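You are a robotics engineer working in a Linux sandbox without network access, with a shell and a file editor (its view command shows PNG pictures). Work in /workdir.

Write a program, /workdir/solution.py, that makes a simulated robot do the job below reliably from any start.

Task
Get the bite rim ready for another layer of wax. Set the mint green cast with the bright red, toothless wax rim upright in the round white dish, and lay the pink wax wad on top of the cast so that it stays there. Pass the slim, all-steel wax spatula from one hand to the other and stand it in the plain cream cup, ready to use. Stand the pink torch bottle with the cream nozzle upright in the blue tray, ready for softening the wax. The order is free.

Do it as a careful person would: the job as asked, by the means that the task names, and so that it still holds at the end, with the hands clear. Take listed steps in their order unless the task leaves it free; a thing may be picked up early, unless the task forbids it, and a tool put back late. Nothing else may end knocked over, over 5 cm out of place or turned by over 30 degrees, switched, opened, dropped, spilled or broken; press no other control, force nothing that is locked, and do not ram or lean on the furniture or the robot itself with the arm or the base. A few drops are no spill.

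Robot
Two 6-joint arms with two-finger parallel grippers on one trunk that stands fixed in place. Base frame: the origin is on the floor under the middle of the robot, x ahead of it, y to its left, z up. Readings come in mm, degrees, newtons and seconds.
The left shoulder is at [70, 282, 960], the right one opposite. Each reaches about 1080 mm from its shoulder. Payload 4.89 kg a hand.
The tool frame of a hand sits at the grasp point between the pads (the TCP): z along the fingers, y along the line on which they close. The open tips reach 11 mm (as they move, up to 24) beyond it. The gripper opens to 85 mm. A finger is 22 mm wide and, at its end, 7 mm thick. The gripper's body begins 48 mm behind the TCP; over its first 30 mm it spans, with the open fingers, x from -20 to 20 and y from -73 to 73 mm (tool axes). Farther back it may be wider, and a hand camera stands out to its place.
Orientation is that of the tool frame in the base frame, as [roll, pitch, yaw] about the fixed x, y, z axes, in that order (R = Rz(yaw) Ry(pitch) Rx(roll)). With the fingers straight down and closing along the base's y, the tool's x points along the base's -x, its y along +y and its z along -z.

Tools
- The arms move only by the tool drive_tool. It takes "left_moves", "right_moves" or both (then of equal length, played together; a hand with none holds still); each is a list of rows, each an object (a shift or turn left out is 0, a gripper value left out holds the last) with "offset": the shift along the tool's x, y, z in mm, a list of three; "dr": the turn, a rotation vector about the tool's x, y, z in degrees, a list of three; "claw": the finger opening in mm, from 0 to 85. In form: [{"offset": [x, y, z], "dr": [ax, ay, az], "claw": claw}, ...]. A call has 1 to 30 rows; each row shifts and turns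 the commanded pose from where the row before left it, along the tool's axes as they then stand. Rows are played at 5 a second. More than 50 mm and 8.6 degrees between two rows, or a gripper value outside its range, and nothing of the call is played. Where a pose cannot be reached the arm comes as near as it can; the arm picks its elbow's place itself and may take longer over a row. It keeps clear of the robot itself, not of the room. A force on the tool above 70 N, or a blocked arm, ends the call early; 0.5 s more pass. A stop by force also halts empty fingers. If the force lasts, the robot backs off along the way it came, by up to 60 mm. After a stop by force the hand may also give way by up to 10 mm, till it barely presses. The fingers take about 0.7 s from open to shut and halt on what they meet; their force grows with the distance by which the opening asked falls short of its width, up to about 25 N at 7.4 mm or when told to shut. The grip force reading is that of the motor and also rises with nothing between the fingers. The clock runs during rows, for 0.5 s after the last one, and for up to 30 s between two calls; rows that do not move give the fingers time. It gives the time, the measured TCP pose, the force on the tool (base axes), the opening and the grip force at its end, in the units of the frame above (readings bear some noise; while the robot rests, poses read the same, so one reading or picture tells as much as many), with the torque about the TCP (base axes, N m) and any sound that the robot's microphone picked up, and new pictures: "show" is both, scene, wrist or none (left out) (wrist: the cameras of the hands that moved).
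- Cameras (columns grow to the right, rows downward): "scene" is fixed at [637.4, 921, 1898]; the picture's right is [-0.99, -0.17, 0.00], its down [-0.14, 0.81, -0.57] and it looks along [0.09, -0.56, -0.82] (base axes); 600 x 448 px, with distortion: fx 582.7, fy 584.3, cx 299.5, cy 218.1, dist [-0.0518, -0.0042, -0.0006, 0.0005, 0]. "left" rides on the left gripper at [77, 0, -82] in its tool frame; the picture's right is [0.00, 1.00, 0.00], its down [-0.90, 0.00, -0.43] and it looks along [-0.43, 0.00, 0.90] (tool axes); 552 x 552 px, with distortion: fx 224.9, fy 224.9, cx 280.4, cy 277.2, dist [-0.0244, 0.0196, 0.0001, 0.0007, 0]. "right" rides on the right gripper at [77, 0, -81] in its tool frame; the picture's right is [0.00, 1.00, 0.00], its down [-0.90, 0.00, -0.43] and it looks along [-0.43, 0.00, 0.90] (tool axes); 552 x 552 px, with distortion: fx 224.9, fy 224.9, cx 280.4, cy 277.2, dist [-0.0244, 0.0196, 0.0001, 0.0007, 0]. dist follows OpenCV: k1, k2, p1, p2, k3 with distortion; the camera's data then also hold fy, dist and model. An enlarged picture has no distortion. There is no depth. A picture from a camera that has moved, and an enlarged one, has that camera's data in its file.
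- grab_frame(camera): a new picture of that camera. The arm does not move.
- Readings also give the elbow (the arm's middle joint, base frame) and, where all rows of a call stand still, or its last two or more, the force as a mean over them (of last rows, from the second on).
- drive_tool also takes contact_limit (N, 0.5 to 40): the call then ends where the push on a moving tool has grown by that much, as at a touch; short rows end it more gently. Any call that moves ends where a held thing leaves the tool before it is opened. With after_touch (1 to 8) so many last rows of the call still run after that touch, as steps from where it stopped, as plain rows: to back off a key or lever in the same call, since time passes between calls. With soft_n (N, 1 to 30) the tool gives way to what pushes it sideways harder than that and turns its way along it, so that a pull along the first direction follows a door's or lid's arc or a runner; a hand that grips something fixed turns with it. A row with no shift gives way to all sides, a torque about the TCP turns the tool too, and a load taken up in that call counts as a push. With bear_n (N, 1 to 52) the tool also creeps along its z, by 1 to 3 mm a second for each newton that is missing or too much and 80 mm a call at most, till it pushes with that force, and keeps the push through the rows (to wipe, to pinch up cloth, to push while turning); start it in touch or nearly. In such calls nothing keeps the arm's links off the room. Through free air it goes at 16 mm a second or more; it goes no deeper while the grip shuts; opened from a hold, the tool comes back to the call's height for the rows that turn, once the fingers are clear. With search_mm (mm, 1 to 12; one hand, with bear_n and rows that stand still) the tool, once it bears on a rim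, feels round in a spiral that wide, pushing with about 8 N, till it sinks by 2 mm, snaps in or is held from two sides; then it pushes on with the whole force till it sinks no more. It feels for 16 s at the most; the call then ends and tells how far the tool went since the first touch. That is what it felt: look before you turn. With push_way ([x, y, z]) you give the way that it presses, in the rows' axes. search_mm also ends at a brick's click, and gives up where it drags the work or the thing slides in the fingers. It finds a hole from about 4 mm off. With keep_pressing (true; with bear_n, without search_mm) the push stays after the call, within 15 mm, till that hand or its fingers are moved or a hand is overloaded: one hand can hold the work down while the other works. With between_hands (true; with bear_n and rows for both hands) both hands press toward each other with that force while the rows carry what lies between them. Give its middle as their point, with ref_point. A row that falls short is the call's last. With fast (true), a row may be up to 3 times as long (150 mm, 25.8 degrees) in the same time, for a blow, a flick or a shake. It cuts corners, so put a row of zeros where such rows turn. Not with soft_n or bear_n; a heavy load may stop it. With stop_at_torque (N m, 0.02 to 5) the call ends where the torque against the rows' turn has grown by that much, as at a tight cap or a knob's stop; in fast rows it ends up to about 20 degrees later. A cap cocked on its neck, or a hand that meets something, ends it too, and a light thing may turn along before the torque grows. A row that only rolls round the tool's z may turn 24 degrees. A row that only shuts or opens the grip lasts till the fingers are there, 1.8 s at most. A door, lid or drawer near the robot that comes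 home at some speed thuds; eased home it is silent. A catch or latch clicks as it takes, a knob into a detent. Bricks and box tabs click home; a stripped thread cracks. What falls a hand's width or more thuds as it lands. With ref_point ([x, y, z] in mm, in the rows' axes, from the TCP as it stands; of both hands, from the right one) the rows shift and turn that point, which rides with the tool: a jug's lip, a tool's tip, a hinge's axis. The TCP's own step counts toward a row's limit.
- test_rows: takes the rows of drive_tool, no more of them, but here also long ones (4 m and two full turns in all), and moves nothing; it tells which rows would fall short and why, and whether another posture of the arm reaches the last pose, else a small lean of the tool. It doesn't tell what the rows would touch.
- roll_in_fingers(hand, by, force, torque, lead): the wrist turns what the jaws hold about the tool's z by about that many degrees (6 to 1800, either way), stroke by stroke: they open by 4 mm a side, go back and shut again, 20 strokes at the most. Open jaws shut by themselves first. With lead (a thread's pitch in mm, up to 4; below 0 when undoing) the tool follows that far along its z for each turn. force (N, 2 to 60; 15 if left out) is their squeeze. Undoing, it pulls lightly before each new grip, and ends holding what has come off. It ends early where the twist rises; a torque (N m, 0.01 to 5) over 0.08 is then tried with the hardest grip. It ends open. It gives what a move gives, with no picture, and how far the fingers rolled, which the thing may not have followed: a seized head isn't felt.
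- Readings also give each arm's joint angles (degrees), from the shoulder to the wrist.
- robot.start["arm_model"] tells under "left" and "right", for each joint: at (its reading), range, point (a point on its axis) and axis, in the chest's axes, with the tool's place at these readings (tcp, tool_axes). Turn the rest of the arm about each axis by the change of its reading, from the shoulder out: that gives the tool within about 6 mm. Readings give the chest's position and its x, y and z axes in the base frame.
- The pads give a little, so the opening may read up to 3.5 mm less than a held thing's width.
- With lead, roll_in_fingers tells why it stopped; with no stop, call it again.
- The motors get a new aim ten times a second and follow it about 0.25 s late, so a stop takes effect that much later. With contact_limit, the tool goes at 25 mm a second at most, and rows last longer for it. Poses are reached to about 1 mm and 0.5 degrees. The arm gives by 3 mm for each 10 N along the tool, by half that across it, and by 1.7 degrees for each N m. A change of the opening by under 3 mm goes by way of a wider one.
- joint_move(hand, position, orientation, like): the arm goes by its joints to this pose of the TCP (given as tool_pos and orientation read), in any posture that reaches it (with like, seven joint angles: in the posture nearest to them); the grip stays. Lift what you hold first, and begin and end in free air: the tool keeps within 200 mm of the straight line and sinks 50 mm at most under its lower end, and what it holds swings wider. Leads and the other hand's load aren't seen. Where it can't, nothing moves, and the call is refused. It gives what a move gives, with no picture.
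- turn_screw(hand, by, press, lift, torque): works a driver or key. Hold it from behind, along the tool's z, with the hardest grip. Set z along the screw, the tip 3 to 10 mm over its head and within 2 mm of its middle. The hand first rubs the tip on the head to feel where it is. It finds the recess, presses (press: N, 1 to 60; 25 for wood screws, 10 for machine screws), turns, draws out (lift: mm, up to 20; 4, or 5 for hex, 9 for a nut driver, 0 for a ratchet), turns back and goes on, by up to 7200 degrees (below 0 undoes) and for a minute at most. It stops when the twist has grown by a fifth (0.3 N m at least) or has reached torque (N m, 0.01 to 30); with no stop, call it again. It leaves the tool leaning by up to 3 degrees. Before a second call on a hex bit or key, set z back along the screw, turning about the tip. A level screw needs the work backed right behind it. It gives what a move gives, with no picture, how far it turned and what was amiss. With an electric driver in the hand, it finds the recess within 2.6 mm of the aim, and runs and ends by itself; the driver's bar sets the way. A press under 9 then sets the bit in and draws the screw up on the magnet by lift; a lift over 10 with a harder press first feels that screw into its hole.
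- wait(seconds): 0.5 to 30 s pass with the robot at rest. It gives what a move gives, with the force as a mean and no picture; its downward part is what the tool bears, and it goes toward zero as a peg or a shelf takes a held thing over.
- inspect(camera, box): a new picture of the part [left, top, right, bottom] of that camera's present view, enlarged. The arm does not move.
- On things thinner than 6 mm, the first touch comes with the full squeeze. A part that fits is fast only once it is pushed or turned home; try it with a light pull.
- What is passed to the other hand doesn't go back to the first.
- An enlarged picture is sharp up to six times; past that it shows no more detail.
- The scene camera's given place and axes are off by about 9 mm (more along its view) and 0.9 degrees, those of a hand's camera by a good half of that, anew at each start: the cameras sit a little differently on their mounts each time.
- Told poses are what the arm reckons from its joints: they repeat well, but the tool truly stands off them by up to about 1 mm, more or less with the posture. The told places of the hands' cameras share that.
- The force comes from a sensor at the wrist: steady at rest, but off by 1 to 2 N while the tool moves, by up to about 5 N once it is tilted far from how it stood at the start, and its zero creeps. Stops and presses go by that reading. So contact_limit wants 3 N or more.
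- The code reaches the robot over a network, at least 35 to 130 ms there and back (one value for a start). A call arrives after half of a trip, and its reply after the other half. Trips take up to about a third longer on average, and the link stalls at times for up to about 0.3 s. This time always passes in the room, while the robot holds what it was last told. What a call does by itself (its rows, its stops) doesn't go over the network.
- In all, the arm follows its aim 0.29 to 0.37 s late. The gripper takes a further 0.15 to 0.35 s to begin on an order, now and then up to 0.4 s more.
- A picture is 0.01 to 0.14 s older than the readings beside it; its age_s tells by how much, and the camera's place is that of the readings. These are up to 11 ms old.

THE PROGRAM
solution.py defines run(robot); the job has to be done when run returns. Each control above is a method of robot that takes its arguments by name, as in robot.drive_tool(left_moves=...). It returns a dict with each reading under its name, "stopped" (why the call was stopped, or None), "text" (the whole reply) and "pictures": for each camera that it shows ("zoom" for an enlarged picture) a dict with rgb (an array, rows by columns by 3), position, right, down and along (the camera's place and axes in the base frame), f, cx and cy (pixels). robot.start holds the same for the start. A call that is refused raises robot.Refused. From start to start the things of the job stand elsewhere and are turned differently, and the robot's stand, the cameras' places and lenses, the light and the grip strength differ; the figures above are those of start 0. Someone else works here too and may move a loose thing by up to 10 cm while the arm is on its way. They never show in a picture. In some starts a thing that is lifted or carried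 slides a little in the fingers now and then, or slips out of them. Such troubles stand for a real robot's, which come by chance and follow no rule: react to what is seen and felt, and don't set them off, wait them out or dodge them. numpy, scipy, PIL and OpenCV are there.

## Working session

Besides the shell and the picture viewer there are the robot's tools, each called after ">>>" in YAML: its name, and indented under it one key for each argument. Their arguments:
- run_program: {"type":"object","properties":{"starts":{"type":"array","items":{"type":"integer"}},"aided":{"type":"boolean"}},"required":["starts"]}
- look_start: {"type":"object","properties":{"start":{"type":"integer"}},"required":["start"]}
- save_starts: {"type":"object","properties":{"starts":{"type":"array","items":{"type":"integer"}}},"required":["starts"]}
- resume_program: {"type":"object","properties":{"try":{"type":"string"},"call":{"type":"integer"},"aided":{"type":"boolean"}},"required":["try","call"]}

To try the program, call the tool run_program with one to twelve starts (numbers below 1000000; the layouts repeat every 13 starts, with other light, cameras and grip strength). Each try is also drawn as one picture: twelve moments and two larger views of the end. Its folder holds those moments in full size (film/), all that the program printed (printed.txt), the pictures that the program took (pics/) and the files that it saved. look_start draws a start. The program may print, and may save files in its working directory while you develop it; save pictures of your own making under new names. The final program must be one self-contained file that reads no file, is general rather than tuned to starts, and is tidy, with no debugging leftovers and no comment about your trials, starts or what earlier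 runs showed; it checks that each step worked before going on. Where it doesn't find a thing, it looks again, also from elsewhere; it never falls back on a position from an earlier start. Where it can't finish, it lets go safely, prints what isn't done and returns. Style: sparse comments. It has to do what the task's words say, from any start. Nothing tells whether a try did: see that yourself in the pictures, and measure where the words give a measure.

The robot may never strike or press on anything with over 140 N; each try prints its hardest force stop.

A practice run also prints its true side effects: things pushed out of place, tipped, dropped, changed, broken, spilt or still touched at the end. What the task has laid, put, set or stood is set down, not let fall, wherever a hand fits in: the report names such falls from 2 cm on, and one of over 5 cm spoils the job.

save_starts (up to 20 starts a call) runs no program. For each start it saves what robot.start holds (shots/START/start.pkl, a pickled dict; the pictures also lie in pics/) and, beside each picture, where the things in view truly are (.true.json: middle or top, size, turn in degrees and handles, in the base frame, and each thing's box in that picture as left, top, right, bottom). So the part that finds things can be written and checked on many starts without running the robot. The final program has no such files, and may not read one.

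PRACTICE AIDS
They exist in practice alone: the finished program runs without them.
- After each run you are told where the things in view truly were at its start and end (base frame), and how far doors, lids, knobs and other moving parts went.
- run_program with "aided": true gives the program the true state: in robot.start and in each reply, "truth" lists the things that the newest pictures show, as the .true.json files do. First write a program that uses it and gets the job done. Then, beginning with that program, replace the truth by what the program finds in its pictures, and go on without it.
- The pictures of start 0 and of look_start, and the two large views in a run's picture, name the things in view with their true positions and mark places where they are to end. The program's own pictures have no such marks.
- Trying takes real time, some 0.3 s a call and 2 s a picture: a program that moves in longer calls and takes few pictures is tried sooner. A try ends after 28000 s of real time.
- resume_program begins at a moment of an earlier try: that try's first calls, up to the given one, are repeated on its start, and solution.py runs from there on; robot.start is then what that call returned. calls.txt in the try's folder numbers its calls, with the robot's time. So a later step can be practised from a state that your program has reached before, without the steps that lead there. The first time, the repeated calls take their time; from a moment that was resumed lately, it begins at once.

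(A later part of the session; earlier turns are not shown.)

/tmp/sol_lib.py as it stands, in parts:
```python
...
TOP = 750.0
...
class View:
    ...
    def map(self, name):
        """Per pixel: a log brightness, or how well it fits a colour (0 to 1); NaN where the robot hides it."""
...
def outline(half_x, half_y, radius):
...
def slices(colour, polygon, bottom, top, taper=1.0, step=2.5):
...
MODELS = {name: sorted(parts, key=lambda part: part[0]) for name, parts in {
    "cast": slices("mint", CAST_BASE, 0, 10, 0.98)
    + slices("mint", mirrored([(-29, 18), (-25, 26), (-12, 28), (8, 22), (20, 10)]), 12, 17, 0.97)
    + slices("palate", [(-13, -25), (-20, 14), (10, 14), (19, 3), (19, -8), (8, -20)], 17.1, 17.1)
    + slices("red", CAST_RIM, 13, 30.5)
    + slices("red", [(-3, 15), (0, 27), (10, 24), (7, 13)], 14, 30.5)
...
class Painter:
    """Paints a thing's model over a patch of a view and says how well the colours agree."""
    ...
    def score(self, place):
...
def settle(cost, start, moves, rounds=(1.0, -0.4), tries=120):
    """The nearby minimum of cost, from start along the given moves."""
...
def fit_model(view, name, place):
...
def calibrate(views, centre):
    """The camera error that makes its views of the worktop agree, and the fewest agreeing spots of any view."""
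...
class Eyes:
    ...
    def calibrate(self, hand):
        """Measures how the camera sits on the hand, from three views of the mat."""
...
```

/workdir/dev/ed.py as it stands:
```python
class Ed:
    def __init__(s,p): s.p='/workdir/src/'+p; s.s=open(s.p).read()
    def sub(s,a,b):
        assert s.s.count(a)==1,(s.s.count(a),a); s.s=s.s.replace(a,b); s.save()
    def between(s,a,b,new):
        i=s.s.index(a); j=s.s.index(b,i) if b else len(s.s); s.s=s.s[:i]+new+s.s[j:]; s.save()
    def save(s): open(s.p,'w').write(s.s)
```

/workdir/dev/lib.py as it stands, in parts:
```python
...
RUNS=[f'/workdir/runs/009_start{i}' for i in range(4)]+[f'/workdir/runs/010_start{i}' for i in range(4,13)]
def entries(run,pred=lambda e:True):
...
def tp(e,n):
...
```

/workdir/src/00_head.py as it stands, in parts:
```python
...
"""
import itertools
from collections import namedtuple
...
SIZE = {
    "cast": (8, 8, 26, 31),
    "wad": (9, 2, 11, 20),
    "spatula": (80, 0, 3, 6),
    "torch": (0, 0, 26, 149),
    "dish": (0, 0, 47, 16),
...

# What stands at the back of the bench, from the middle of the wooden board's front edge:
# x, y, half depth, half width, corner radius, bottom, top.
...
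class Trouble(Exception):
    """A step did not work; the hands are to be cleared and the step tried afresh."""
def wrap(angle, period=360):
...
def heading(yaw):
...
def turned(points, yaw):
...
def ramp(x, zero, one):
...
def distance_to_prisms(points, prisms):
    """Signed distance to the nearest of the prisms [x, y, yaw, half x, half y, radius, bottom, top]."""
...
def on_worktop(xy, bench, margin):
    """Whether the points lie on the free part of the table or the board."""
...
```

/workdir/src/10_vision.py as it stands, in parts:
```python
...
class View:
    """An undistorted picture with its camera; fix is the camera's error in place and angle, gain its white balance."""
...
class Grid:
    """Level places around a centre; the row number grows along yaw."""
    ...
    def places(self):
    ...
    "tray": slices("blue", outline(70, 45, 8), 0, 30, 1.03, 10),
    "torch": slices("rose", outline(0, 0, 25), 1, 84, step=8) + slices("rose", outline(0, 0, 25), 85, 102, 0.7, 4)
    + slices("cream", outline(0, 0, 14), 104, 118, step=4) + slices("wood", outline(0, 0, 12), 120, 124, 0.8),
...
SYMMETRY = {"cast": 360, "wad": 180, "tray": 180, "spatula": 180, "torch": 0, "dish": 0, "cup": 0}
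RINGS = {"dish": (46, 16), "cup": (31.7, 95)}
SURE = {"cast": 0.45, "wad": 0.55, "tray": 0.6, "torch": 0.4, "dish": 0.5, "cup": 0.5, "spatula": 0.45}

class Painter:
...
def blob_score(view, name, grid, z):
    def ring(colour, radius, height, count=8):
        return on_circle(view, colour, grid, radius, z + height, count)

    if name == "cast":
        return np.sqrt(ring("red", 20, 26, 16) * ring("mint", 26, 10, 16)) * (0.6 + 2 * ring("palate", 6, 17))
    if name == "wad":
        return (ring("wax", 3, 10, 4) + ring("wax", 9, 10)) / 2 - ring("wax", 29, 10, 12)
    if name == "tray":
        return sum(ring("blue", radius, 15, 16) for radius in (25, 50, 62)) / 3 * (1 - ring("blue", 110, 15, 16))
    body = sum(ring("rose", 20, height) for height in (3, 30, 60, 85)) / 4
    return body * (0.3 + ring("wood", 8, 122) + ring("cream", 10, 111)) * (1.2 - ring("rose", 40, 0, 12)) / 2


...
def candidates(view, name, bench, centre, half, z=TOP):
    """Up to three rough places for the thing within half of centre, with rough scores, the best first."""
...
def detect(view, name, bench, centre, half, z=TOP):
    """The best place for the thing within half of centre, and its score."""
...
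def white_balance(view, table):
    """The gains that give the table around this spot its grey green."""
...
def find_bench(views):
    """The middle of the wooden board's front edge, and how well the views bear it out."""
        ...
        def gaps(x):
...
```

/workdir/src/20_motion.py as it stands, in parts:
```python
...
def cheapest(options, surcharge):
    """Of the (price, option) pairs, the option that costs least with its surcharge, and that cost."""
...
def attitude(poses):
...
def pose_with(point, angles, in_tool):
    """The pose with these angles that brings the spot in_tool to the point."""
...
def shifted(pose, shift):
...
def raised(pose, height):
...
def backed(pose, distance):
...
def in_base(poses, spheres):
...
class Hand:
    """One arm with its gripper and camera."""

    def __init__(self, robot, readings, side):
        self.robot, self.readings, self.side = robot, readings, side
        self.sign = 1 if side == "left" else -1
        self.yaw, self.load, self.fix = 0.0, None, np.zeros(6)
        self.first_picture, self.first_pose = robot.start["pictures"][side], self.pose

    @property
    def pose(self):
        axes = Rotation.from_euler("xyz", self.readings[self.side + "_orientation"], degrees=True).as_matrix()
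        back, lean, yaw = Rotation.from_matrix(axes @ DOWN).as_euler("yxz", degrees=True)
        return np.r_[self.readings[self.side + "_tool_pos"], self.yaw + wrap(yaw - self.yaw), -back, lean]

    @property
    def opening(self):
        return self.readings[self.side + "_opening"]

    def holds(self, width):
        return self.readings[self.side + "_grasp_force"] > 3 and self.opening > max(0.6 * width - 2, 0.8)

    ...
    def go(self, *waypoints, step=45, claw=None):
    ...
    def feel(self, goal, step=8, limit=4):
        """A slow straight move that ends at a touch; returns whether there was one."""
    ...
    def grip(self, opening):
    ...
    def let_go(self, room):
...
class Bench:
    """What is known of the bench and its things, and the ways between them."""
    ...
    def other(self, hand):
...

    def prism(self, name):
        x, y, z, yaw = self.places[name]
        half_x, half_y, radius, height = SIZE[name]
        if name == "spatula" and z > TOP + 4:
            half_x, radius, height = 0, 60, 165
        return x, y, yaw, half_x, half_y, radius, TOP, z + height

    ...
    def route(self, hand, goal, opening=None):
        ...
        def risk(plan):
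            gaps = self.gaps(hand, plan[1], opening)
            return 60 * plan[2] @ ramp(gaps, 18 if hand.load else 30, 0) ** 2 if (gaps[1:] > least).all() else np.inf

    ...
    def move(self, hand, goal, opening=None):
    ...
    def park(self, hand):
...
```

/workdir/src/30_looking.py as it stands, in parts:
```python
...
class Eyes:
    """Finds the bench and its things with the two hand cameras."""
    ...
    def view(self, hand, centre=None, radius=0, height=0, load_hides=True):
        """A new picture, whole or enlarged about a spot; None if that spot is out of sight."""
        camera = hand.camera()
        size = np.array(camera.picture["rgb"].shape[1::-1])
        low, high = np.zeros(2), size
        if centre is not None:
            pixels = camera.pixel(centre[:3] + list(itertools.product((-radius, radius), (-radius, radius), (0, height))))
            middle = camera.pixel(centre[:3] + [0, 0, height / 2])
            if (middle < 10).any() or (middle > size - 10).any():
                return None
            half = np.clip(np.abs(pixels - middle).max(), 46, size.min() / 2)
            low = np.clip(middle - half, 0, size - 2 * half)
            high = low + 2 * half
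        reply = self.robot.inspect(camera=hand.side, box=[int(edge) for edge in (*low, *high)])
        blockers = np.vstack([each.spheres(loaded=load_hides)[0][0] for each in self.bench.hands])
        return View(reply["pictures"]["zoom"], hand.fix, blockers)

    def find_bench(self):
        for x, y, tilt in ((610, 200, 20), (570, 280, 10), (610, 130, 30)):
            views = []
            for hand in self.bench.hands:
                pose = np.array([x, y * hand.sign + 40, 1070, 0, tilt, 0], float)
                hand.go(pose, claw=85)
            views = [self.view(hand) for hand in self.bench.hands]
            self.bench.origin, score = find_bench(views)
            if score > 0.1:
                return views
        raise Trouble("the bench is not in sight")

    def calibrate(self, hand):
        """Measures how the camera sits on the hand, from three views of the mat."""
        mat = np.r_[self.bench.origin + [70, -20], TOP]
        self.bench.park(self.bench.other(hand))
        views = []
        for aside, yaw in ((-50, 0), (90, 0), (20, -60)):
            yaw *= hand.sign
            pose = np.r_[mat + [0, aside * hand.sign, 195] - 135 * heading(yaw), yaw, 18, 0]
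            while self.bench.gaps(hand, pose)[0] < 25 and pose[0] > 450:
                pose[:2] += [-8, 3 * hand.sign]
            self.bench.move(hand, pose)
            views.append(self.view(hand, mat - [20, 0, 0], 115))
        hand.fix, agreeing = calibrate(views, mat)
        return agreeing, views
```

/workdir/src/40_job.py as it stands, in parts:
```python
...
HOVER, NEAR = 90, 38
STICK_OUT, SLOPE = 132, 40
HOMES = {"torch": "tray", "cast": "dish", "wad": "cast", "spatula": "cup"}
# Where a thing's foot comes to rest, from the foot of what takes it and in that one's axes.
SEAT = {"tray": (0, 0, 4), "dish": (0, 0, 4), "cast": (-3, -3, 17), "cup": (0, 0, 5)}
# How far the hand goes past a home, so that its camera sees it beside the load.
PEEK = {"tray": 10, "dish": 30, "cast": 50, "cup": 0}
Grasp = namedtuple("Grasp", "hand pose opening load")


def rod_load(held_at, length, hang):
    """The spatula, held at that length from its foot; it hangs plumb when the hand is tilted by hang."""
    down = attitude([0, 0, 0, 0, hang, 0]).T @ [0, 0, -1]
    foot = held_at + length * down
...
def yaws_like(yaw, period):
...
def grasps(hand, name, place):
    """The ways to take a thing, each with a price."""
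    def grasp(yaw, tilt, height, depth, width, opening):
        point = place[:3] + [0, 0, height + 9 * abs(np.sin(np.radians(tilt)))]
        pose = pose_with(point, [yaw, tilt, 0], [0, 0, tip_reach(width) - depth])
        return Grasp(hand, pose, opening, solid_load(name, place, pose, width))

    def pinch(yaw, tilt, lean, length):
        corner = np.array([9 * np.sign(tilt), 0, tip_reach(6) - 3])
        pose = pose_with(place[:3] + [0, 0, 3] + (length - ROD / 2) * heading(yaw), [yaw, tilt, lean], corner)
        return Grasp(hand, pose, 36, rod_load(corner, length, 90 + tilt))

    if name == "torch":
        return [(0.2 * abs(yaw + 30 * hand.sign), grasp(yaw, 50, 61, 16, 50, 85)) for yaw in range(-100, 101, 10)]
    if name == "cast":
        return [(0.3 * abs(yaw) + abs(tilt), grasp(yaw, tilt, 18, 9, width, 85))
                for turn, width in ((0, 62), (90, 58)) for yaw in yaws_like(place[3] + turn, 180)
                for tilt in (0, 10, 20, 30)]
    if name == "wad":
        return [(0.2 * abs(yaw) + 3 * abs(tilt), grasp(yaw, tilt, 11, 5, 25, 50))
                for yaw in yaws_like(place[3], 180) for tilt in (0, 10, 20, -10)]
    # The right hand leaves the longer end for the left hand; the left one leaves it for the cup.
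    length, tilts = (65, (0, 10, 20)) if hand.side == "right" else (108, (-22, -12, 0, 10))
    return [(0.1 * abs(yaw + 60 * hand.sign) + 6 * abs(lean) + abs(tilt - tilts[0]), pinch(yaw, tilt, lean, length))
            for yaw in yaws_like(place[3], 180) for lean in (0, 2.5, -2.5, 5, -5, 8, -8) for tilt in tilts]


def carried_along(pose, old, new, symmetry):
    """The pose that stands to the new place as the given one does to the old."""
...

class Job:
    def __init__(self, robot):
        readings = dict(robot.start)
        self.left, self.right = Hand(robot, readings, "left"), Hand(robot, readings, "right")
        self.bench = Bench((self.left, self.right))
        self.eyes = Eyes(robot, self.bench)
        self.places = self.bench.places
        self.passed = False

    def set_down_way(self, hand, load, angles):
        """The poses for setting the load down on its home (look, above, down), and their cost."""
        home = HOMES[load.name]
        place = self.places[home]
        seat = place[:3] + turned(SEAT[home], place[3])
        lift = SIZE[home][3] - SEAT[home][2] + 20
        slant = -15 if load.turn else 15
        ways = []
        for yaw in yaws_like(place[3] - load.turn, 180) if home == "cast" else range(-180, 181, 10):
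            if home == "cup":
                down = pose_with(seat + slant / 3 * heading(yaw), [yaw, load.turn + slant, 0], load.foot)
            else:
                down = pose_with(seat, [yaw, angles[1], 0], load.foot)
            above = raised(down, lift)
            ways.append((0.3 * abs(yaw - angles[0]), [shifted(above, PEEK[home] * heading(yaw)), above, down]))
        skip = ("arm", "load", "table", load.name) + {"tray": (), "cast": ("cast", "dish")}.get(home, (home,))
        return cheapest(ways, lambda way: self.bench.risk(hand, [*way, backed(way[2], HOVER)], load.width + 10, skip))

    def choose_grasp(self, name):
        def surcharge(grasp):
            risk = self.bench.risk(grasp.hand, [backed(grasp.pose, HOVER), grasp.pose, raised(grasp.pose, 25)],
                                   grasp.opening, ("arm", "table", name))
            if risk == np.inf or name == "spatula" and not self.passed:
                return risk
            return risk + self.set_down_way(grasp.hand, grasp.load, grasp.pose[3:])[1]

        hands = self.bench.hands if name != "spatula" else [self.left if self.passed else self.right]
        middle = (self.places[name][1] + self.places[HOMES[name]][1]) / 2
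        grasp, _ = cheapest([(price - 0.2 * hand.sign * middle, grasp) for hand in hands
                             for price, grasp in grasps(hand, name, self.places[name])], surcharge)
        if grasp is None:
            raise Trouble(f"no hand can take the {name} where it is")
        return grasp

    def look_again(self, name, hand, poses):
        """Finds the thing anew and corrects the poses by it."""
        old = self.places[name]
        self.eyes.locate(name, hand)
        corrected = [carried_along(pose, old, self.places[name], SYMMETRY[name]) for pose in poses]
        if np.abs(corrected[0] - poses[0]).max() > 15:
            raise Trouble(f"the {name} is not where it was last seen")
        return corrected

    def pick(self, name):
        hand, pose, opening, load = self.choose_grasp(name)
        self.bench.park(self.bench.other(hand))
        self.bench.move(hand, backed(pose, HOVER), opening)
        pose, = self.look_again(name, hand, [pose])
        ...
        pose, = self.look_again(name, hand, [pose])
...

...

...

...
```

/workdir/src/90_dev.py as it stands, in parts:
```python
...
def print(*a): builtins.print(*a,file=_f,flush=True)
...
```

```bash
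cd /workdir/dev; cat > t15.py <<'E'
from lib import *
import sol_lib
from multiprocessing import Pool
def model(r,foot,rf,top=84):
    return sorted(slices("rose", outline(0,0,rf),foot,foot+4,r/rf,4)+slices("rose", outline(0, 0, r), foot+8, top, step=8) + slices("rose", outline(0, 0, r), top+1, 102, 0.7, 4)
    + slices("cream", outline(0, 0, 14), 104, 118, step=4) + slices("wood", outline(0, 0, 12), 120, 124, 0.8),key=lambda p:p[0])
PAR=[(25,1,25),(25,1,21),(24,1,21),(24,2,22),(23.5,2,21),(24,4,22),(25,4,22)]
def work(run):
    out={}
    E=entries(run,lambda e:e['tag'] in('own:torch','other:torch','released:torch','lifted:torch','carried:torch'))
    for par in PAR:
        sol_lib.MODELS['torch']=model(*par); k=0
        for e in E:
            v=e['view']; t=tp(e,'torch'); tag=e['tag']
            if e['load']:
                P=Painter(v,'torch',t); q=settle(P.misfit,t,[[0,0,-6,0]]); r=(q[2]-t[2],P.score(q)); tag='held'
            else:
                q,s=fit_model(v,'torch',t); u=(t[:2]-v.eye[:2]); r=((q-t)[:2]@u/np.linalg.norm(u),s)
                if tag=='own:torch': tag+=str(k); k+=1
            out.setdefault((par,tag),[]).append(r)
    return out
with Pool(2) as P: R=P.map(work,RUNS)
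for par in PAR:
    s=str(par)
    for tag in('own:torch0','own:torch1','other:torch','released:torch','held'):
        A=np.array(sum([r.get((par,tag),[]) for r in R],[])); s+=' | %s %.1f±%.1f s%.2f'%(tag[:5],A[:,0].mean(),A[:,0].std(),A[:,1].min())
    print(s)
E
python3 t15.py; cat > t16.py <<'E'
from lib import *
import cProfile,pstats
E=entries(RUNS[0],lambda e:e['tag']=='cal')[:3]
pr=cProfile.Profile(); pr.enable(); print(calibrate([e['view'] for e in E],np.r_[E[0]['origin']+[70,-20],TOP])); pr.disable()
pstats.Stats(pr).sort_stats('cumtime').print_stats(8)
E
python3 t16.py | cut -c1-150 | grep -v '^$'
```

```text
(25, 1, 25) | own:t 2.6±1.5 s0.77 | own:t 0.5±1.8 s0.74 | other 1.8±2.3 s0.77 | relea 3.5±1.5 s0.81 | held 5.7±2.4 s0.61
(25, 1, 21) | own:t -1.0±1.2 s0.77 | own:t -2.6±1.6 s0.76 | other -0.1±1.3 s0.79 | relea 0.1±1.6 s0.81 | held 5.2±2.6 s0.56
(24, 1, 21) | own:t -2.0±1.5 s0.77 | own:t -4.3±2.2 s0.76 | other -0.1±1.6 s0.80 | relea -1.4±1.4 s0.81 | held 5.3±2.7 s0.56
(24, 2, 22) | own:t -2.1±1.6 s0.78 | own:t -4.9±2.6 s0.75 | other -0.4±1.1 s0.80 | relea -1.9±1.6 s0.81 | held 5.4±2.4 s0.56
(23.5, 2, 21) | own:t -3.6±1.4 s0.78 | own:t -7.3±2.2 s0.76 | other -0.8±1.4 s0.80 | relea -2.9±1.5 s0.80 | held 5.3±2.2 s0.55
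(24, 4, 22) | own:t -4.3±1.5 s0.77 | own:t -6.8±2.5 s0.76 | other -1.8±1.9 s0.80 | relea -3.6±1.6 s0.81 | held 5.1±2.1 s0.56
(25, 4, 22) | own:t -3.7±1.3 s0.77 | own:t -5.0±1.6 s0.76 | other -1.5±1.9 s0.79 | relea -2.4±1.9 s0.81 | held 5.2±2.2 s0.55
(array([ 1.9, -4.9, 10.4,  0.2,  0.4, -1. ]), np.int64(184))
         58499 function calls (58420 primitive calls) in 0.464 seconds
   Ordered by: cumulative time
   List reduced from 281 to 8 due to restriction <8>
   ncalls  tottime  percall  cumtime  percall filename:lineno(function)
        1    0.000    0.000    0.463    0.463 /tmp/sol_lib.py:482(calibrate)
        6    0.024    0.004    0.418    0.070 /tmp/sol_lib.py:458(matching_pixels)
       12    0.001    0.000    0.147    0.012 /tmp/sol_lib.py:156(flat)
     1109    0.132    0.000    0.132    0.000 {matchTemplate}
       12    0.035    0.003    0.127    0.011 /tmp/sol_lib.py:138(map)
      253    0.080    0.000    0.080    0.000 {method 'reduce' of 'numpy.ufunc' objects}
        6    0.000    0.000    0.079    0.013 {method 'min' of 'numpy.ndarray' objects}
```

```bash
cd /workdir/dev; python3 - <<'E'
from ed import Ed
e=Ed('10_vision.py')
e.between('    "torch": slices(','    + slices("cream"','''    "torch": slices("rose", outline(0, 0, 22), 1, 5, 1.14, 4) + slices("rose", outline(0, 0, 25), 9, 84, step=8)
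    + slices("rose", outline(0, 0, 25), 85, 102, 0.7, 4)
''')
e.sub('SURE = {"cast": 0.45, "wad": 0.55, "tray": 0.6, "torch": 0.4, "dish": 0.5, "cup": 0.5, "spatula": 0.45}',
      'SURE = {"cast": 0.55, "wad": 0.6, "tray": 0.65, "torch": 0.6, "dish": 0.55, "cup": 0.6, "spatula": 0.45}')
e=Ed('00_head.py')
e.sub('''# What stands at the back''','''HOMES = {"torch": "tray", "cast": "dish", "wad": "cast", "spatula": "cup"}
# Where a thing's foot comes to rest, from the foot of what takes it and in that one's axes.
SEAT = {"tray": (0, 0, 4), "dish": (0, 0, 4), "cast": (-3, -3, 17), "cup": (0, 0, 5)}

# What stands at the back''')
e=Ed('20_motion.py')
e.sub('self.yaw, self.load, self.fix = 0.0, None, np.zeros(6)','self.yaw, self.load, self.fix, self.gain = 0.0, None, np.zeros(6), 1.0')
e.sub('''    def holds(self, width):''','''    @property
    def load_place(self):
        return np.r_[self.pose[:3] + attitude(self.pose) @ self.load.foot, self.pose[3] + self.load.turn]

    def holds(self, width):''')
e.sub('''    def prism(self, name):''','''    def depth_in(self, home, place):
        """How far the place lies inside the outline of the home."""
        return -float(distance_to_prisms(np.append(place[:2], TOP), [self.prism(home)[:6] + (0, 2 * TOP)]))

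    def floor(self, name, place):
        """The height of what lies under the thing at this place."""
        for home in ("cast", "dish", "tray"):
            if name in HOMES and home != name and home in self.places and self.depth_in(home, place) > 8:
                return self.places[home][2] + SEAT[home][2]
        return TOP + (place[0] > self.origin[0])

    def prism(self, name):''')
e.sub('''        if name == "spatula" and z > TOP + 4:
''','''        if name == "spatula" and "cup" in self.places and self.depth_in("cup", (x, y)) > 0:
''')
e.sub('ramp(gaps, 18 if hand.load else 30, 0)','ramp(gaps, 26 if hand.load else 30, 0)')
e=Ed('30_looking.py')
e.sub('return View(reply["pictures"]["zoom"], hand.fix, blockers)','return View(reply["pictures"]["zoom"], hand.fix, hand.gain, blockers)')
e.between('    def find_bench(self)',None,'''    def find_bench(self):
        """Finds the bench, and each camera's white balance from the table."""
        hands = self.bench.hands
        for x, y, tilt in ((610, 200, 20), (570, 280, 10), (610, 130, 30)):
            for hand in hands:
                hand.go(np.array([x, y * hand.sign + 40, 1070, 0, tilt, 0], float), claw=85)
            views = [self.view(hand) for hand in hands]
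            origin = np.array([770.0, 0.0])
            for _ in range(2):
                for hand, view in zip(hands, views):
                    hand.gain = white_balance(view, origin + [-110, 100])
                origin, score = find_bench([View(view.picture, hand.fix, hand.gain, view.blockers)
                                            for hand, view in zip(hands, views)])
            if score > 0.1:
                self.bench.origin = origin
                return
        raise Trouble("the bench is not in sight")

    def calibrate(self, hand):
        """Measures how the camera sits on the hand, from three or more views of the mat."""
        mat = np.r_[self.bench.origin + [70, -20], TOP]
        self.bench.park(self.bench.other(hand))
        views = []
        for aside, yaw in ((-50, 0), (90, 0), (20, -60), (20, 20), (60, -40)):
            yaw *= hand.sign
            pose = np.r_[mat + [0, aside * hand.sign, 195] - 135 * heading(yaw), yaw, 18, 0]
            while self.bench.gaps(hand, pose)[0] < 25 and pose[0] > 450:
                pose[:2] += [-8, 3 * hand.sign]
            self.bench.move(hand, pose)
            views.append(self.view(hand, mat - [20, 0, 0], 115))
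            if len(views) >= 3:
                hand.fix, agreeing = calibrate(views, mat)
                if agreeing > 40:
                    return

    def look_down(self, hand, spot, distance, yaw):
        """Brings the camera over the spot, as steeply and as near to the yaw as there is room."""
        self.bench.park(self.bench.other(hand))
        sight = np.array([77 - 0.17 * distance, 0, distance - 82])
        poses = [(abs(turn) + 3 * abs(tilt), pose_with(spot[:3], [yaw + turn, tilt, 0], sight))
                 for turn in range(-90, 91, 15) for tilt in range(-10, 51, 10)]
        pose, _ = cheapest(poses, lambda pose: self.bench.risk(hand, [pose], 85))
        if pose is None:
            raise Trouble(f"the {hand.side} hand has no room to look")
        self.bench.move(hand, pose, 85)

    def sighting(self, name, hand, centre, half=25):
        """The thing's place and score, from a picture enlarged about where it is thought to be."""
        half_x, half_y, radius, height = SIZE[name]
        view = self.view(hand, centre, np.hypot(half_x, half_y) + radius + half, height)
        return detect(view, name, self.bench.origin, centre, half, centre[2]) if view else (None, 0.0)

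    def best_sighting(self, name, hand, view, centre, half):
        """The best of the likely places in a wide view, each judged in an enlarged picture."""
        best = (None, 0.0)
        rough = candidates(view, name, self.bench.origin, centre, half) if view else []
        for place, score in rough:
            if score > max(0.15, 0.5 * rough[0][1]) and best[1] < 0.8:
                place[2] = self.bench.floor(name, place)
                best = max(best, self.sighting(name, hand, place), key=lambda pair: pair[1])
        return best

    def locate(self, name, hand):
        """Finds the thing at or near its last place, without moving an arm; returns whether it was found."""
        last = self.bench.places[name]
        for hand in (hand, self.bench.other(hand)):
            place, score = self.sighting(name, hand, last)
            if score < SURE[name]:
                place, score = self.best_sighting(name, hand, self.view(hand, last, 170), last, 130)
            if score >= SURE[name]:
                self.bench.places[name] = np.r_[place[:2], self.bench.floor(name, place), place[3]]
                return True
        return False

    def search(self, names):
        """Looks over both halves of the worktop, from one side after another; returns what was not found."""
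        best = dict.fromkeys(names, (None, 0.0))
        for turn in (0, -55, 40):
            for side in self.bench.hands:
                wanted = [name for name in names if best[name][1] < (SURE[name] if turn else 0.8)]
                hand = self.bench.other(side) if side.load else side
                spot = np.r_[self.bench.origin + [-50, 50 + 200 * side.sign], TOP]
                if not wanted:
                    break
                try:
                    self.look_down(hand, spot, 400, turn * hand.sign)
                except Trouble:
                    continue
                view = self.view(hand, spot, 250)
                for name in wanted:
                    best[name] = max(best[name], self.best_sighting(name, hand, view, spot, 260), key=lambda pair: pair[1])
                    if best[name][1] >= SURE[name]:
                        self.bench.places[name] = best[name][0]
        return [name for name in names if best[name][1] < SURE[name]]

    def check_load(self, hand):
        """Measures how far the load has slid down in the fingers, and allows for it from now on."""
        load, place = hand.load, hand.load_place
        if load.name == "spatula":
            return
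        view = self.view(hand, place - [0, 0, 20], 45, SIZE[load.name][3] + 20, load_hides=False)
        painter = Painter(view, load.name, place - [0, 0, 10, 0])
        seen = settle(painter.misfit, place, [[0, 0, -8, 0]])
        if painter.score(seen) < 0.4 or place[2] - seen[2] > 30:
            raise Trouble(f"the {load.name} does not sit in the fingers as it was taken")
        if place[2] - seen[2] > 5:
            slide = (seen - place)[:3] @ attitude(hand.pose)
            hand.load = load._replace(foot=load.foot + slide, spheres=load.spheres + np.append(slide, 0))

    def cup_filled(self, hand):
        cup = self.bench.places["cup"]
        view = self.view(hand, cup + [0, 0, 80, 0], 45, 30)
        return view is not None and filled(view, cup) > 0.08
''')
e=Ed('40_job.py')
e.between('HOMES = {','Grasp = ','''# How far the hand goes past a home, so that its camera sees it beside the load.
PEEK = {"tray": 10, "dish": 30, "cast": 50, "cup": 0}
# How far above its seat a load crosses the rim, and how far above it a first touch may come.
CROSS = {"tray": 49, "dish": 40, "cast": 40, "cup": 125}
EARLY = {"tray": 15, "dish": 8, "cast": 17, "cup": 45}
# How far inside its home's outline a thing's middle lies once it is in place.
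INSIDE = {"tray": 22, "dish": 34, "cast": 16}
''')
e.between('    if name == "wad":\n        return [(0.2','    # The right hand','''    if name == "wad":
        return [(price + 0.2 * abs(yaw) + 3 * abs(tilt), grasp(yaw, tilt, 11, 5, width, width + room))
                for turn, width, price in ((0, 25, 0), (20, 25, 90), (-20, 25, 90), (90, 38, 160))
                for yaw in yaws_like(place[3] + turn, 180) for tilt in (0, 10, 20, -10) for room in (25, 14)]
''')
e.between('class Job:',None,'''class Job:
    def __init__(self, robot):
        readings = dict(robot.start)
        self.left, self.right = Hand(robot, readings, "left"), Hand(robot, readings, "right")
        self.bench = Bench((self.left, self.right))
        self.eyes = Eyes(robot, self.bench)
        self.places = self.bench.places
        self.passed = False

    def holder(self):
        return next((hand for hand in self.bench.hands if hand.load), None)

    def nearest_hand(self, name):
        return self.left if self.places[name][1] > self.bench.origin[1] else self.right

    def set_down_way(self, hand, load, angles):
        """The poses for setting the load down on its home (look, above, down), and their cost."""
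        home = HOMES[load.name]
        place = self.places[home]
        seat = place[:3] + turned(SEAT[home], place[3])
        ways = []
        for yaw in yaws_like(place[3] - load.turn, 180) if home == "cast" else range(-180, 181, 10):
            price = 0.3 * abs(yaw - angles[0])
            if home == "cup":
                slant = -15 if load.turn else 15
                down = pose_with(seat + slant / 3 * heading(yaw), [yaw, load.turn + slant, 0], load.foot)
                plumb = pose_with(seat + [0, 0, CROSS[home]], [yaw, load.turn, 0], load.foot)
                ways.append((price, [plumb, plumb, down]))
            else:
                down = pose_with(seat, [yaw, angles[1], 0], load.foot)
            above = raised(down, CROSS[home])
            ways.append((price + 60 * (home == "cup"), [shifted(above, PEEK[home] * heading(yaw)), above, down]))
        skip = ("arm", "load", "table", load.name) + {"tray": (), "cast": ("cast", "dish")}.get(home, (home,))
        return cheapest(ways, lambda way: self.bench.risk(hand, [*way, backed(way[2], HOVER)], load.width + 10, skip))

    def choose_grasp(self, name):
        def surcharge(grasp):
            risk = self.bench.risk(grasp.hand, [backed(grasp.pose, HOVER), grasp.pose, raised(grasp.pose, 25)],
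                                   grasp.opening, ("arm", "table", name))
            if risk == np.inf or name == "spatula" and not self.passed:
                return risk
            return risk + self.set_down_way(grasp.hand, grasp.load, grasp.pose[3:])[1]

        hands = self.bench.hands if name != "spatula" else [self.left if self.passed else self.right]
        middle = (self.places[name][1] + self.places[HOMES[name]][1]) / 2
        grasp, _ = cheapest([(price - 0.2 * hand.sign * middle, grasp) for hand in hands
                             for price, grasp in grasps(hand, name, self.places[name])], surcharge)
        if grasp is None:
            raise Trouble(f"no hand can take the {name} where it is")
        return grasp

    def look_again(self, name, hand, poses):
        """Finds the thing anew and corrects the poses by it."""
        old = self.places[name]
        if not self.eyes.locate(name, hand):
            raise Trouble(f"the {name} is not in sight")
        corrected = [carried_along(pose, old, self.places[name], SYMMETRY[name]) for pose in poses]
        if np.abs(corrected[0] - poses[0]).max() > 15:
            raise Trouble(f"the {name} is not where it was last seen")
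        return corrected

    def pick(self, name):
        hand, pose, opening, load = self.choose_grasp(name)
        self.bench.park(self.bench.other(hand))
        self.bench.move(hand, backed(pose, HOVER), opening)
        pose, = self.look_again(name, hand, [pose])
        hand.go(backed(pose, HOVER - 15), backed(pose, NEAR), step=15)
        pose, = self.look_again(name, hand, [pose])
        hand.go(backed(pose, NEAR - 4))
        if hand.feel(backed(pose, 6 if name == "spatula" else 0)):
            raise Trouble(f"the fingers met something on their way to the {name}")
        if name == "spatula":
            hand.grip(13)
            if not hand.feel(raised(pose, -5), step=1.2, limit=3):
                raise Trouble("there is no worktop under the spatula")
            hand.go(raised(hand.pose, -0.2 * abs(pose[5])))
        hand.grip(0)
        if not hand.holds(load.width):
            raise Trouble(f"the fingers missed the {name}")
        hand.load = load
        hand.go(raised(hand.pose, 22), step=8)
        self.eyes.check_load(hand)
        shortfall = self.places[name][2] + 20 - hand.load_place[2]
        if shortfall > 3:
            hand.go(raised(hand.pose, shortfall), step=8)

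    def release(self, hand, floor):
        """Opens the fingers on a load that stands, and draws the hand back."""
        name, place = hand.load.name, hand.load_place
        self.places[name] = np.r_[place[:2], floor, place[3]]
        hand.let_go({"torch": 30, "spatula": 25}.get(name, 10))
        hand.go(backed(hand.pose, 35), step=10)
        hand.go(backed(hand.pose, HOVER - 35), claw=85)

    def put(self, hand):
        name, home = hand.load.name, HOMES[hand.load.name]
        way, _ = self.set_down_way(hand, hand.load, hand.pose[3:])
        if way is None:
            raise Trouble(f"the {hand.side} hand cannot bring the {name} to the {home}")
        self.bench.park(self.bench.other(hand))
        self.bench.move(hand, way[0])
        height = hand.load_place[2]
        self.eyes.check_load(hand)
        above, down = (raised(pose, height - hand.load_place[2]) for pose in self.look_again(home, hand, way[1:]))
        hand.go(above, step=15)
        floor = self.places[home][2] + SEAT[home][2]
        if not (hand.feel(raised(down, 12)) or hand.feel(raised(down, -12), step=2, limit=3)):
            hand.go(above, step=15)
            raise Trouble(f"there is no {home} under the {name}")
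        if hand.load_place[2] - floor > EARLY[home]:
            self.eyes.check_load(hand)
        if hand.load_place[2] - floor > EARLY[home]:
            hand.go(raised(hand.pose, 25), step=10)
            raise Trouble(f"the {name} caught on the {home}")
        if name == "wad":
            hand.go(raised(hand.pose, 1))
        self.release(hand, floor)

    def pass_spatula(self):
        giver, taker = self.right, self.left
        options = []
        for x, y, z in itertools.product(range(-200, 1, 40), range(-200, 201, 40), (25, 40, 60, 90)):
            foot = np.r_[self.bench.origin + [x, y], TOP + z]
            poses = (pose_with(foot, [90, giver.load.turn - 90 + SLOPE, 0], giver.load.foot),
                     pose_with(foot, [0, 0, SLOPE - 90], [0, 0, STICK_OUT]))
            options.append((0.15 * np.linalg.norm((poses[0] - giver.pose)[:2]) + 0.5 * abs(x + 100) + 2 * z, poses))
        poses, _ = cheapest(options, lambda poses: (
            self.bench.risk(giver, [poses[0], backed(poses[0], 60)], None, ("arm",))
            + self.bench.risk(taker, [backed(poses[1], HOVER), poses[1]], 40, ("arm",))))
        if poses is None:
            raise Trouble("there is no room to pass the spatula")
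        self.bench.park(taker)
        self.bench.move(giver, poses[0])
        self.bench.move(taker, backed(poses[1], HOVER), 40)
        if taker.feel(poses[1]):
            raise Trouble("the left hand met something on its way to the spatula")
        taker.grip(0)
        if not taker.holds(giver.load.width):
            raise Trouble("the left hand missed the spatula")
        giver.let_go(25)
        self.passed = True
        taker.load = rod_load(np.zeros(3), STICK_OUT, 0)
        giver.go(backed(giver.pose, 60), step=15)

    def lay_aside(self, hand):
        """Sets the load down on the nearest free spot of the worktop."""
        load, here = hand.load, hand.load_place
        tilt = hand.pose[4] if load.name != "spatula" else load.turn - 90 if load.turn else 65
        spots = Grid(here, 240, 40.0).places().reshape(-1, 2)
        downs = [(np.linalg.norm(spot - here[:2]) + abs(turn),
                  pose_with([*spot, TOP + 2], [hand.pose[3] + turn, tilt, 0], load.foot))
                 for spot in spots[on_worktop(spots, self.bench.origin, 60)] for turn in (0, -45, 45)]
        down, _ = cheapest(downs, lambda down: self.bench.risk(
            hand, [raised(down, 30), down, backed(down, HOVER)], load.width + 30, ("table",)))
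        if down is None:
            raise Trouble(f"there is no free spot for the {load.name}")
        self.bench.move(hand, raised(down, 30))
        hand.feel(raised(down, -20), step=3, limit=3)
        middle = in_base(hand.pose, load.spheres).mean(0)
        self.release(hand, TOP)
        self.places[load.name][:2] = middle[:2]

    def clear_hands(self):
        """Notes where a load was lost, and draws empty hands back from the worktop."""
        for hand in self.bench.hands:
            if hand.load and not hand.holds(hand.load.width):
                middle = in_base(hand.pose, hand.load.spheres).mean(0)
                self.places[hand.load.name] = np.r_[middle[:2], self.bench.floor(hand.load.name, middle), 0]
                hand.load = None
            if not hand.load and hand.pose[2] < 940:
                hand.grip(max(hand.opening + 10, 36))
                hand.go(backed(hand.pose, 55), step=20)

    def find(self, name, hand=None):
        """Finds the thing from where the hands are, else from above its last place, else by a search."""
        if name in self.places:
            if self.eyes.locate(name, hand or self.nearest_hand(name)):
                return
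            hand = self.bench.other(self.holder()) if self.holder() else self.nearest_hand(name)
            with contextlib.suppress(Trouble):
                self.eyes.look_down(hand, self.places[name], 280, 0)
                if self.eyes.locate(name, hand):
                    return
        if self.eyes.search([name]):
            raise Trouble(f"the {name} is not to be found")

    def in_place(self, name, hand):
        """Whether the pictures show the thing at its home."""
        home = HOMES[name]
        self.find(home, hand)
        if name != "spatula":
            self.find(name, hand)
            return self.bench.depth_in(home, self.places[name]) > INSIDE[home]
        if self.bench.depth_in(home, self.places[name]) > 0:
            for yaw in (None, 0, -60):
                if yaw is not None:
                    hand = self.left
                    self.eyes.look_down(hand, self.places[home] + [0, 0, 95, 0], 230, yaw)
                if self.eyes.cup_filled(hand):
                    return True
        self.find(name, hand)
        return False

    def finish(self, name):
        """Brings the thing to its home; returns whether it is there."""
        failures_in_hand = 0
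        for attempt in range(8):
            try:
                if failures_in_hand > 1:
                    self.lay_aside(self.holder())
                    failures_in_hand = 0
                if self.holder():
                    self.find(HOMES[name], self.holder())
                elif (attempt or not {name, HOMES[name]} <= set(self.places)) and self.in_place(name, None):
                    return True
                if not self.holder():
                    self.pick(name)
                if name == "spatula" and not self.passed:
                    self.pass_spatula()
                hand = self.holder()
                self.put(hand)
                if self.in_place(name, hand):
                    return True
            except Trouble as trouble:
                print(f"{name}: {trouble}")
                self.clear_hands()
                failures_in_hand = failures_in_hand + 1 if self.holder() else 0
        if self.holder():
            self.lay_aside(self.holder())
        return False
''')
e=Ed('00_head.py')
e.sub('import itertools','import contextlib\nimport itertools')
E
cat > /workdir/src/50_run.py <<'E'


def run(robot):
    job = Job(robot)
    job.eyes.find_bench()
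    for hand in (job.right, job.left):
        job.eyes.calibrate(hand)
    job.eyes.search(list(SIZE))
    done = {name: job.finish(name) for name in HOMES}
    for hand in job.bench.hands:
        job.bench.park(hand)
    print("not done:", [name for name in done if not done[name]])
E
cat > /workdir/src/90_dev.py <<'E'


# ================= development only
import pickle, time, sys, traceback
import builtins
_f=open('dev.txt','w')
def log(*a): builtins.print(*a,file=_f,flush=True)
def print(*a): builtins.print(*a); log('PRINT',*a)
np.set_printoptions(precision=1, suppress=True, linewidth=200)
NAMES={'cast':'mint cast with wax rim','dish':'white plastic dish','spatula':'steel wax spatula','cup':'instrument cup','torch':'alcohol torch bottle','tray':'finished tray','wad':'pink wax wad'}
def true_place(T,n):
    t=T[NAMES[n]]; c=t.get('centre',t.get('top'))
    return np.array([c[0],c[1],t['foot_top_z'][0] if 'foot_top_z' in t else 750,t['yaw']+{'cast':-90,'wad':90}.get(n,0)],float)
class Spy:
    def __init__(s,robot):
        s.r=robot; s.start=robot.start; s.Refused=robot.Refused; s.T={}; s.n=0; s.t=0; s.log=[]; s.take(robot.start)
    def take(s,o):
        for t in o.get('truth') or []:
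            old=s.T.get(t['name']); s.T[t['name']]=t
            if old is not None and t['name'] in NAMES.values():
                a,b=(np.array(x.get('centre',x.get('top'))) for x in (old,t))
                if np.abs(a-b).max()>3: log('      truth',t['name'],a,'->',b,t.get('yaw'),t.get('tilt'))
    def __getattr__(s,k):
        f=getattr(s.r,k)
        def g(**kw):
            o=f(**kw); s.n+=1; s.t=o.get('time_s',s.t)
            if k=='drive_tool':
                for h in('left','right'):
                    if h+'_moves' in kw:
                        log(f"  #{s.n} t{s.t} {h} n{len(kw[h+'_moves'])}",np.array(o[h+'_tool_pos']),np.array(o[h+'_orientation']),'F',np.array(o[h+'_wrist_force']),'open',o[h+'_opening'],o[h+'_grasp_force'],(o['stopped'] or '')[:110])
                extra=[l for l in o['text'].split('\n') if l and not l.startswith(('time_s','left_','right_','chest','left joints','right joints','stopped in','truth'))]
                if extra: log('   TEXT',str(extra)[:400])
            s.take(o)
            return o
        return g
def stack():
    out=[]; f=sys._getframe(2); name=None
    while f and f.f_code.co_name!='run':
        if not f.f_code.co_name.startswith(('<','_')): out.append(f.f_code.co_name)
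        name=name or f.f_locals.get('name'); f=f.f_back
    return '/'.join(out[::-1]),name
_view=Eyes.view
def _v(self,hand,*a,**k):
    v=_view(self,hand,*a,**k)
    if v is not None:
        r=self.robot; p=dict(v.picture); p['rgb']=cv2.imencode('.png',p['rgb'])[1]; path,name=stack()
        r.log.append(dict(tag=f'{path}:{name}',n=r.n,side=hand.side,picture=p,fix=hand.fix.copy(),gain=hand.gain,blockers=v.blockers,truth=dict(r.T),pose=hand.pose,opening=hand.opening,places={k:x.copy() for k,x in self.bench.places.items()},origin=self.bench.origin,load=tuple(hand.load) if hand.load else None,args=a))
    return v
Eyes.view=_v
def error(T,n,p):
    if p is None or NAMES[n] not in T: return ''
    d=p-true_place(T,n); d[3]=wrap(d[3],SYMMETRY[n]) if SYMMETRY[n] else 0
    return d.round().astype(int)
_sight=Eyes.sighting
def _s(self,name,hand,centre,half=25):
    p,s=_sight(self,name,hand,centre,half)
    log(f' SEE #{self.robot.n}',stack()[0],name,hand.side,'%.2f'%s,p,'err',error(self.robot.T,name,p)); return p,s
Eyes.sighting=_s
_check=Eyes.check_load
def _c(self,hand):
    z=hand.load_place[2]
    try: _check(self,hand)
    finally: log(f' LOAD #{self.robot.n}',hand.load.name,'slid %.1f'%(z-hand.load_place[2]),'err',error(self.robot.T,hand.load.name,hand.load_place))
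Eyes.check_load=_c
_filled=filled
def filled(v,c):
    x=_filled(v,c); log(' FILLED %.3f'%x); return x
_cal=calibrate
def calibrate(v,c):
    x=_cal(v,c); log(' CAL',x[0].round(2).tolist(),x[1]); return x
_rel=Job.release
def _r(self,hand,floor):
    log(' RELEASE',hand.load.name,'early %.1f'%(hand.load_place[2]-floor)); _rel(self,hand,floor)
Job.release=_r
_clear=Job.clear_hands
def _ch(self):
    for h in self.bench.hands: self.eyes.view(h)
    self.eyes.robot.grab_frame(camera='scene'); _clear(self)
Job.clear_hands=_ch
_run=run
def run(robot):
    spy=Spy(robot); t=time.time()
    try: _run(spy)
    finally:
        log('END real %.0f cpu %.0f robot %.0f'%(time.time()-t,time.process_time(),spy.t)); pickle.dump(spy.log,open('log.pkl','wb'))
E
cd /workdir; ./build.sh; sed -n 1,60p dev/t7.py
```

```text
1293 solution.py
from lib import *
import time
S=pickle.load(open('/workdir/shots/0/start.pkl','rb'))
class R: start=S
for i in range(12):
    d=survey(i); job=Job(R); job.bench.origin=d['off'][:2]+[850,50]
    for n in NAMES: job.places[n]=true_place(d['truth'],n); job.places[n][2]=750
    out=[]
    for n in ('torch','cast','wad','spatula'):
        t=time.time()
        try:
            g=job.choose_grasp(n)
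            w,c=job.set_down_way(g.hand,g.load,g.pose[3:]) if n!='spatula' else job.set_down_way(job.left,rod_load(np.zeros(3),132,0),[0,15,0])
            out.append(f"{n} {g.hand.side[0]} {g.pose[3:].round()} -> {w[2][3]:.0f} c{c:.0f} {time.time()-t:.1f}s")
            h=HOMES[n]; job.places[n]=np.r_[job.places[h][:2],job.places[h][2]+SEAT[h][2],w[2][3]+g.load.turn]
        except Trouble as e: out.append(str(e))
    print(i,' | '.join(out))
```

```bash
cd /workdir/dev; sed -i 's/-> {w\[2\]\[3\]:.0f}/-> {w[2][3]:.0f},{w[1][4]:.0f}/' t7.py; python3 t7.py; wc -l ../src/*
```

```text
0 torch l [-30.  50.   0.] -> -30,50 c0 0.0s | cast l [1. 0. 0.] -> 0,0 c0 0.0s | wad r [-5.  0.  0.] -> 0,0 c2 0.0s | spatula r [82. 20.  0.] -> 0,15 c60 0.1s
1 torch l [-30.  50.   0.] -> -30,50 c0 0.0s | cast l [-19.   0.   0.] -> -20,0 c0 0.0s | wad r [-30.   0.   0.] -> -110,0 c24 0.0s | spatula r [95.  0.  0.] -> 0,0 c0 0.0s
2 torch l [-30.  50.   0.] -> -30,50 c0 0.0s | cast l [-23.   0.   0.] -> -20,0 c1 0.0s | wad l [42.  0.  0.] -> 70,0 c8 0.0s | spatula r [105.   0.   0.] -> 0,0 c0 0.0s
3 torch l [-40.  50.   0.] -> -40,50 c0 0.0s | cast l [20. 10.  0.] -> 20,10 c0 0.0s | wad l [23.  0.  0.] -> 110,0 c26 0.0s | spatula r [101.   0.   0.] -> 0,0 c0 0.0s
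4 torch r [30. 50.  0.] -> 30,50 c0 0.0s | cast r [78. 30.  0.] -> 80,30 c1 0.1s | wad r [-30.   0.   0.] -> -100,0 c21 0.0s | spatula r [63.  0.  0.] -> -40,0 c51 0.1s
5 torch l [-30.  50.   0.] -> -30,50 c0 0.0s | cast l [-17.   0.   0.] -> -20,0 c1 0.0s | wad l [-69.   0.   0.] -> -20,0 c15 0.0s | spatula r [92. 10.  0.] -> 0,0 c14 0.0s
6 torch l [-50.  50.   0.] -> -50,50 c0 0.0s | cast l [2. 0. 0.] -> 0,0 c1 0.0s | wad r [24.  0.  0.] -> 0,0 c7 0.0s | spatula r [84.  0.  0.] -> 0,0 c0 0.0s
7 torch r [30. 50.  0.] -> 30,50 c0 0.0s | cast r [-16.  20.   0.] -> -20,20 c1 0.0s | wad r [-76.   0.   0.] -> -20,0 c17 0.0s | spatula r [94.  0.  0.] -> 0,0 c0 0.0s
8 torch l [-30.  50.   0.] -> -30,50 c0 0.0s | cast l [13. 10.  0.] -> 10,10 c1 0.0s | wad l [-86.   0.   0.] -> -80,0 c2 0.0s | spatula r [106.   0.  -5.] -> 0,0 c1 0.0s
9 torch r [30. 50.  0.] -> 30,50 c0 0.0s | cast l [21.  0.  0.] -> 20,0 c0 0.0s | wad r [15.  0.  0.] -> -70,0 c26 0.0s | spatula r [87.  0.  0.] -> 0,0 c0 0.0s
10 torch l [-30.  50.   0.] -> -30,50 c0 0.0s | cast l [-15.  20.   0.] -> -20,20 c2 0.0s | wad r [31.  0.  0.] -> 70,0 c12 0.0s | spatula r [65. 10.  0.] -> 0,15 c60 0.1s
11 torch r [30. 50.  0.] -> 30,50 c0 0.0s | cast l [-20.   0.   0.] -> -20,0 c0 0.0s | wad r [69.  0.  0.] -> -20,0 c27 0.0s | spatula r [94.  0.  0.] -> 0,0 c0 0.0s
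  119 ../src/00_head.py
  387 ../src/10_vision.py
  248 ../src/20_motion.py
  140 ../src/30_looking.py
  302 ../src/40_job.py
   12 ../src/50_run.py
   85 ../src/90_dev.py
   89 ../src/91_rod.py
 1382 total
```

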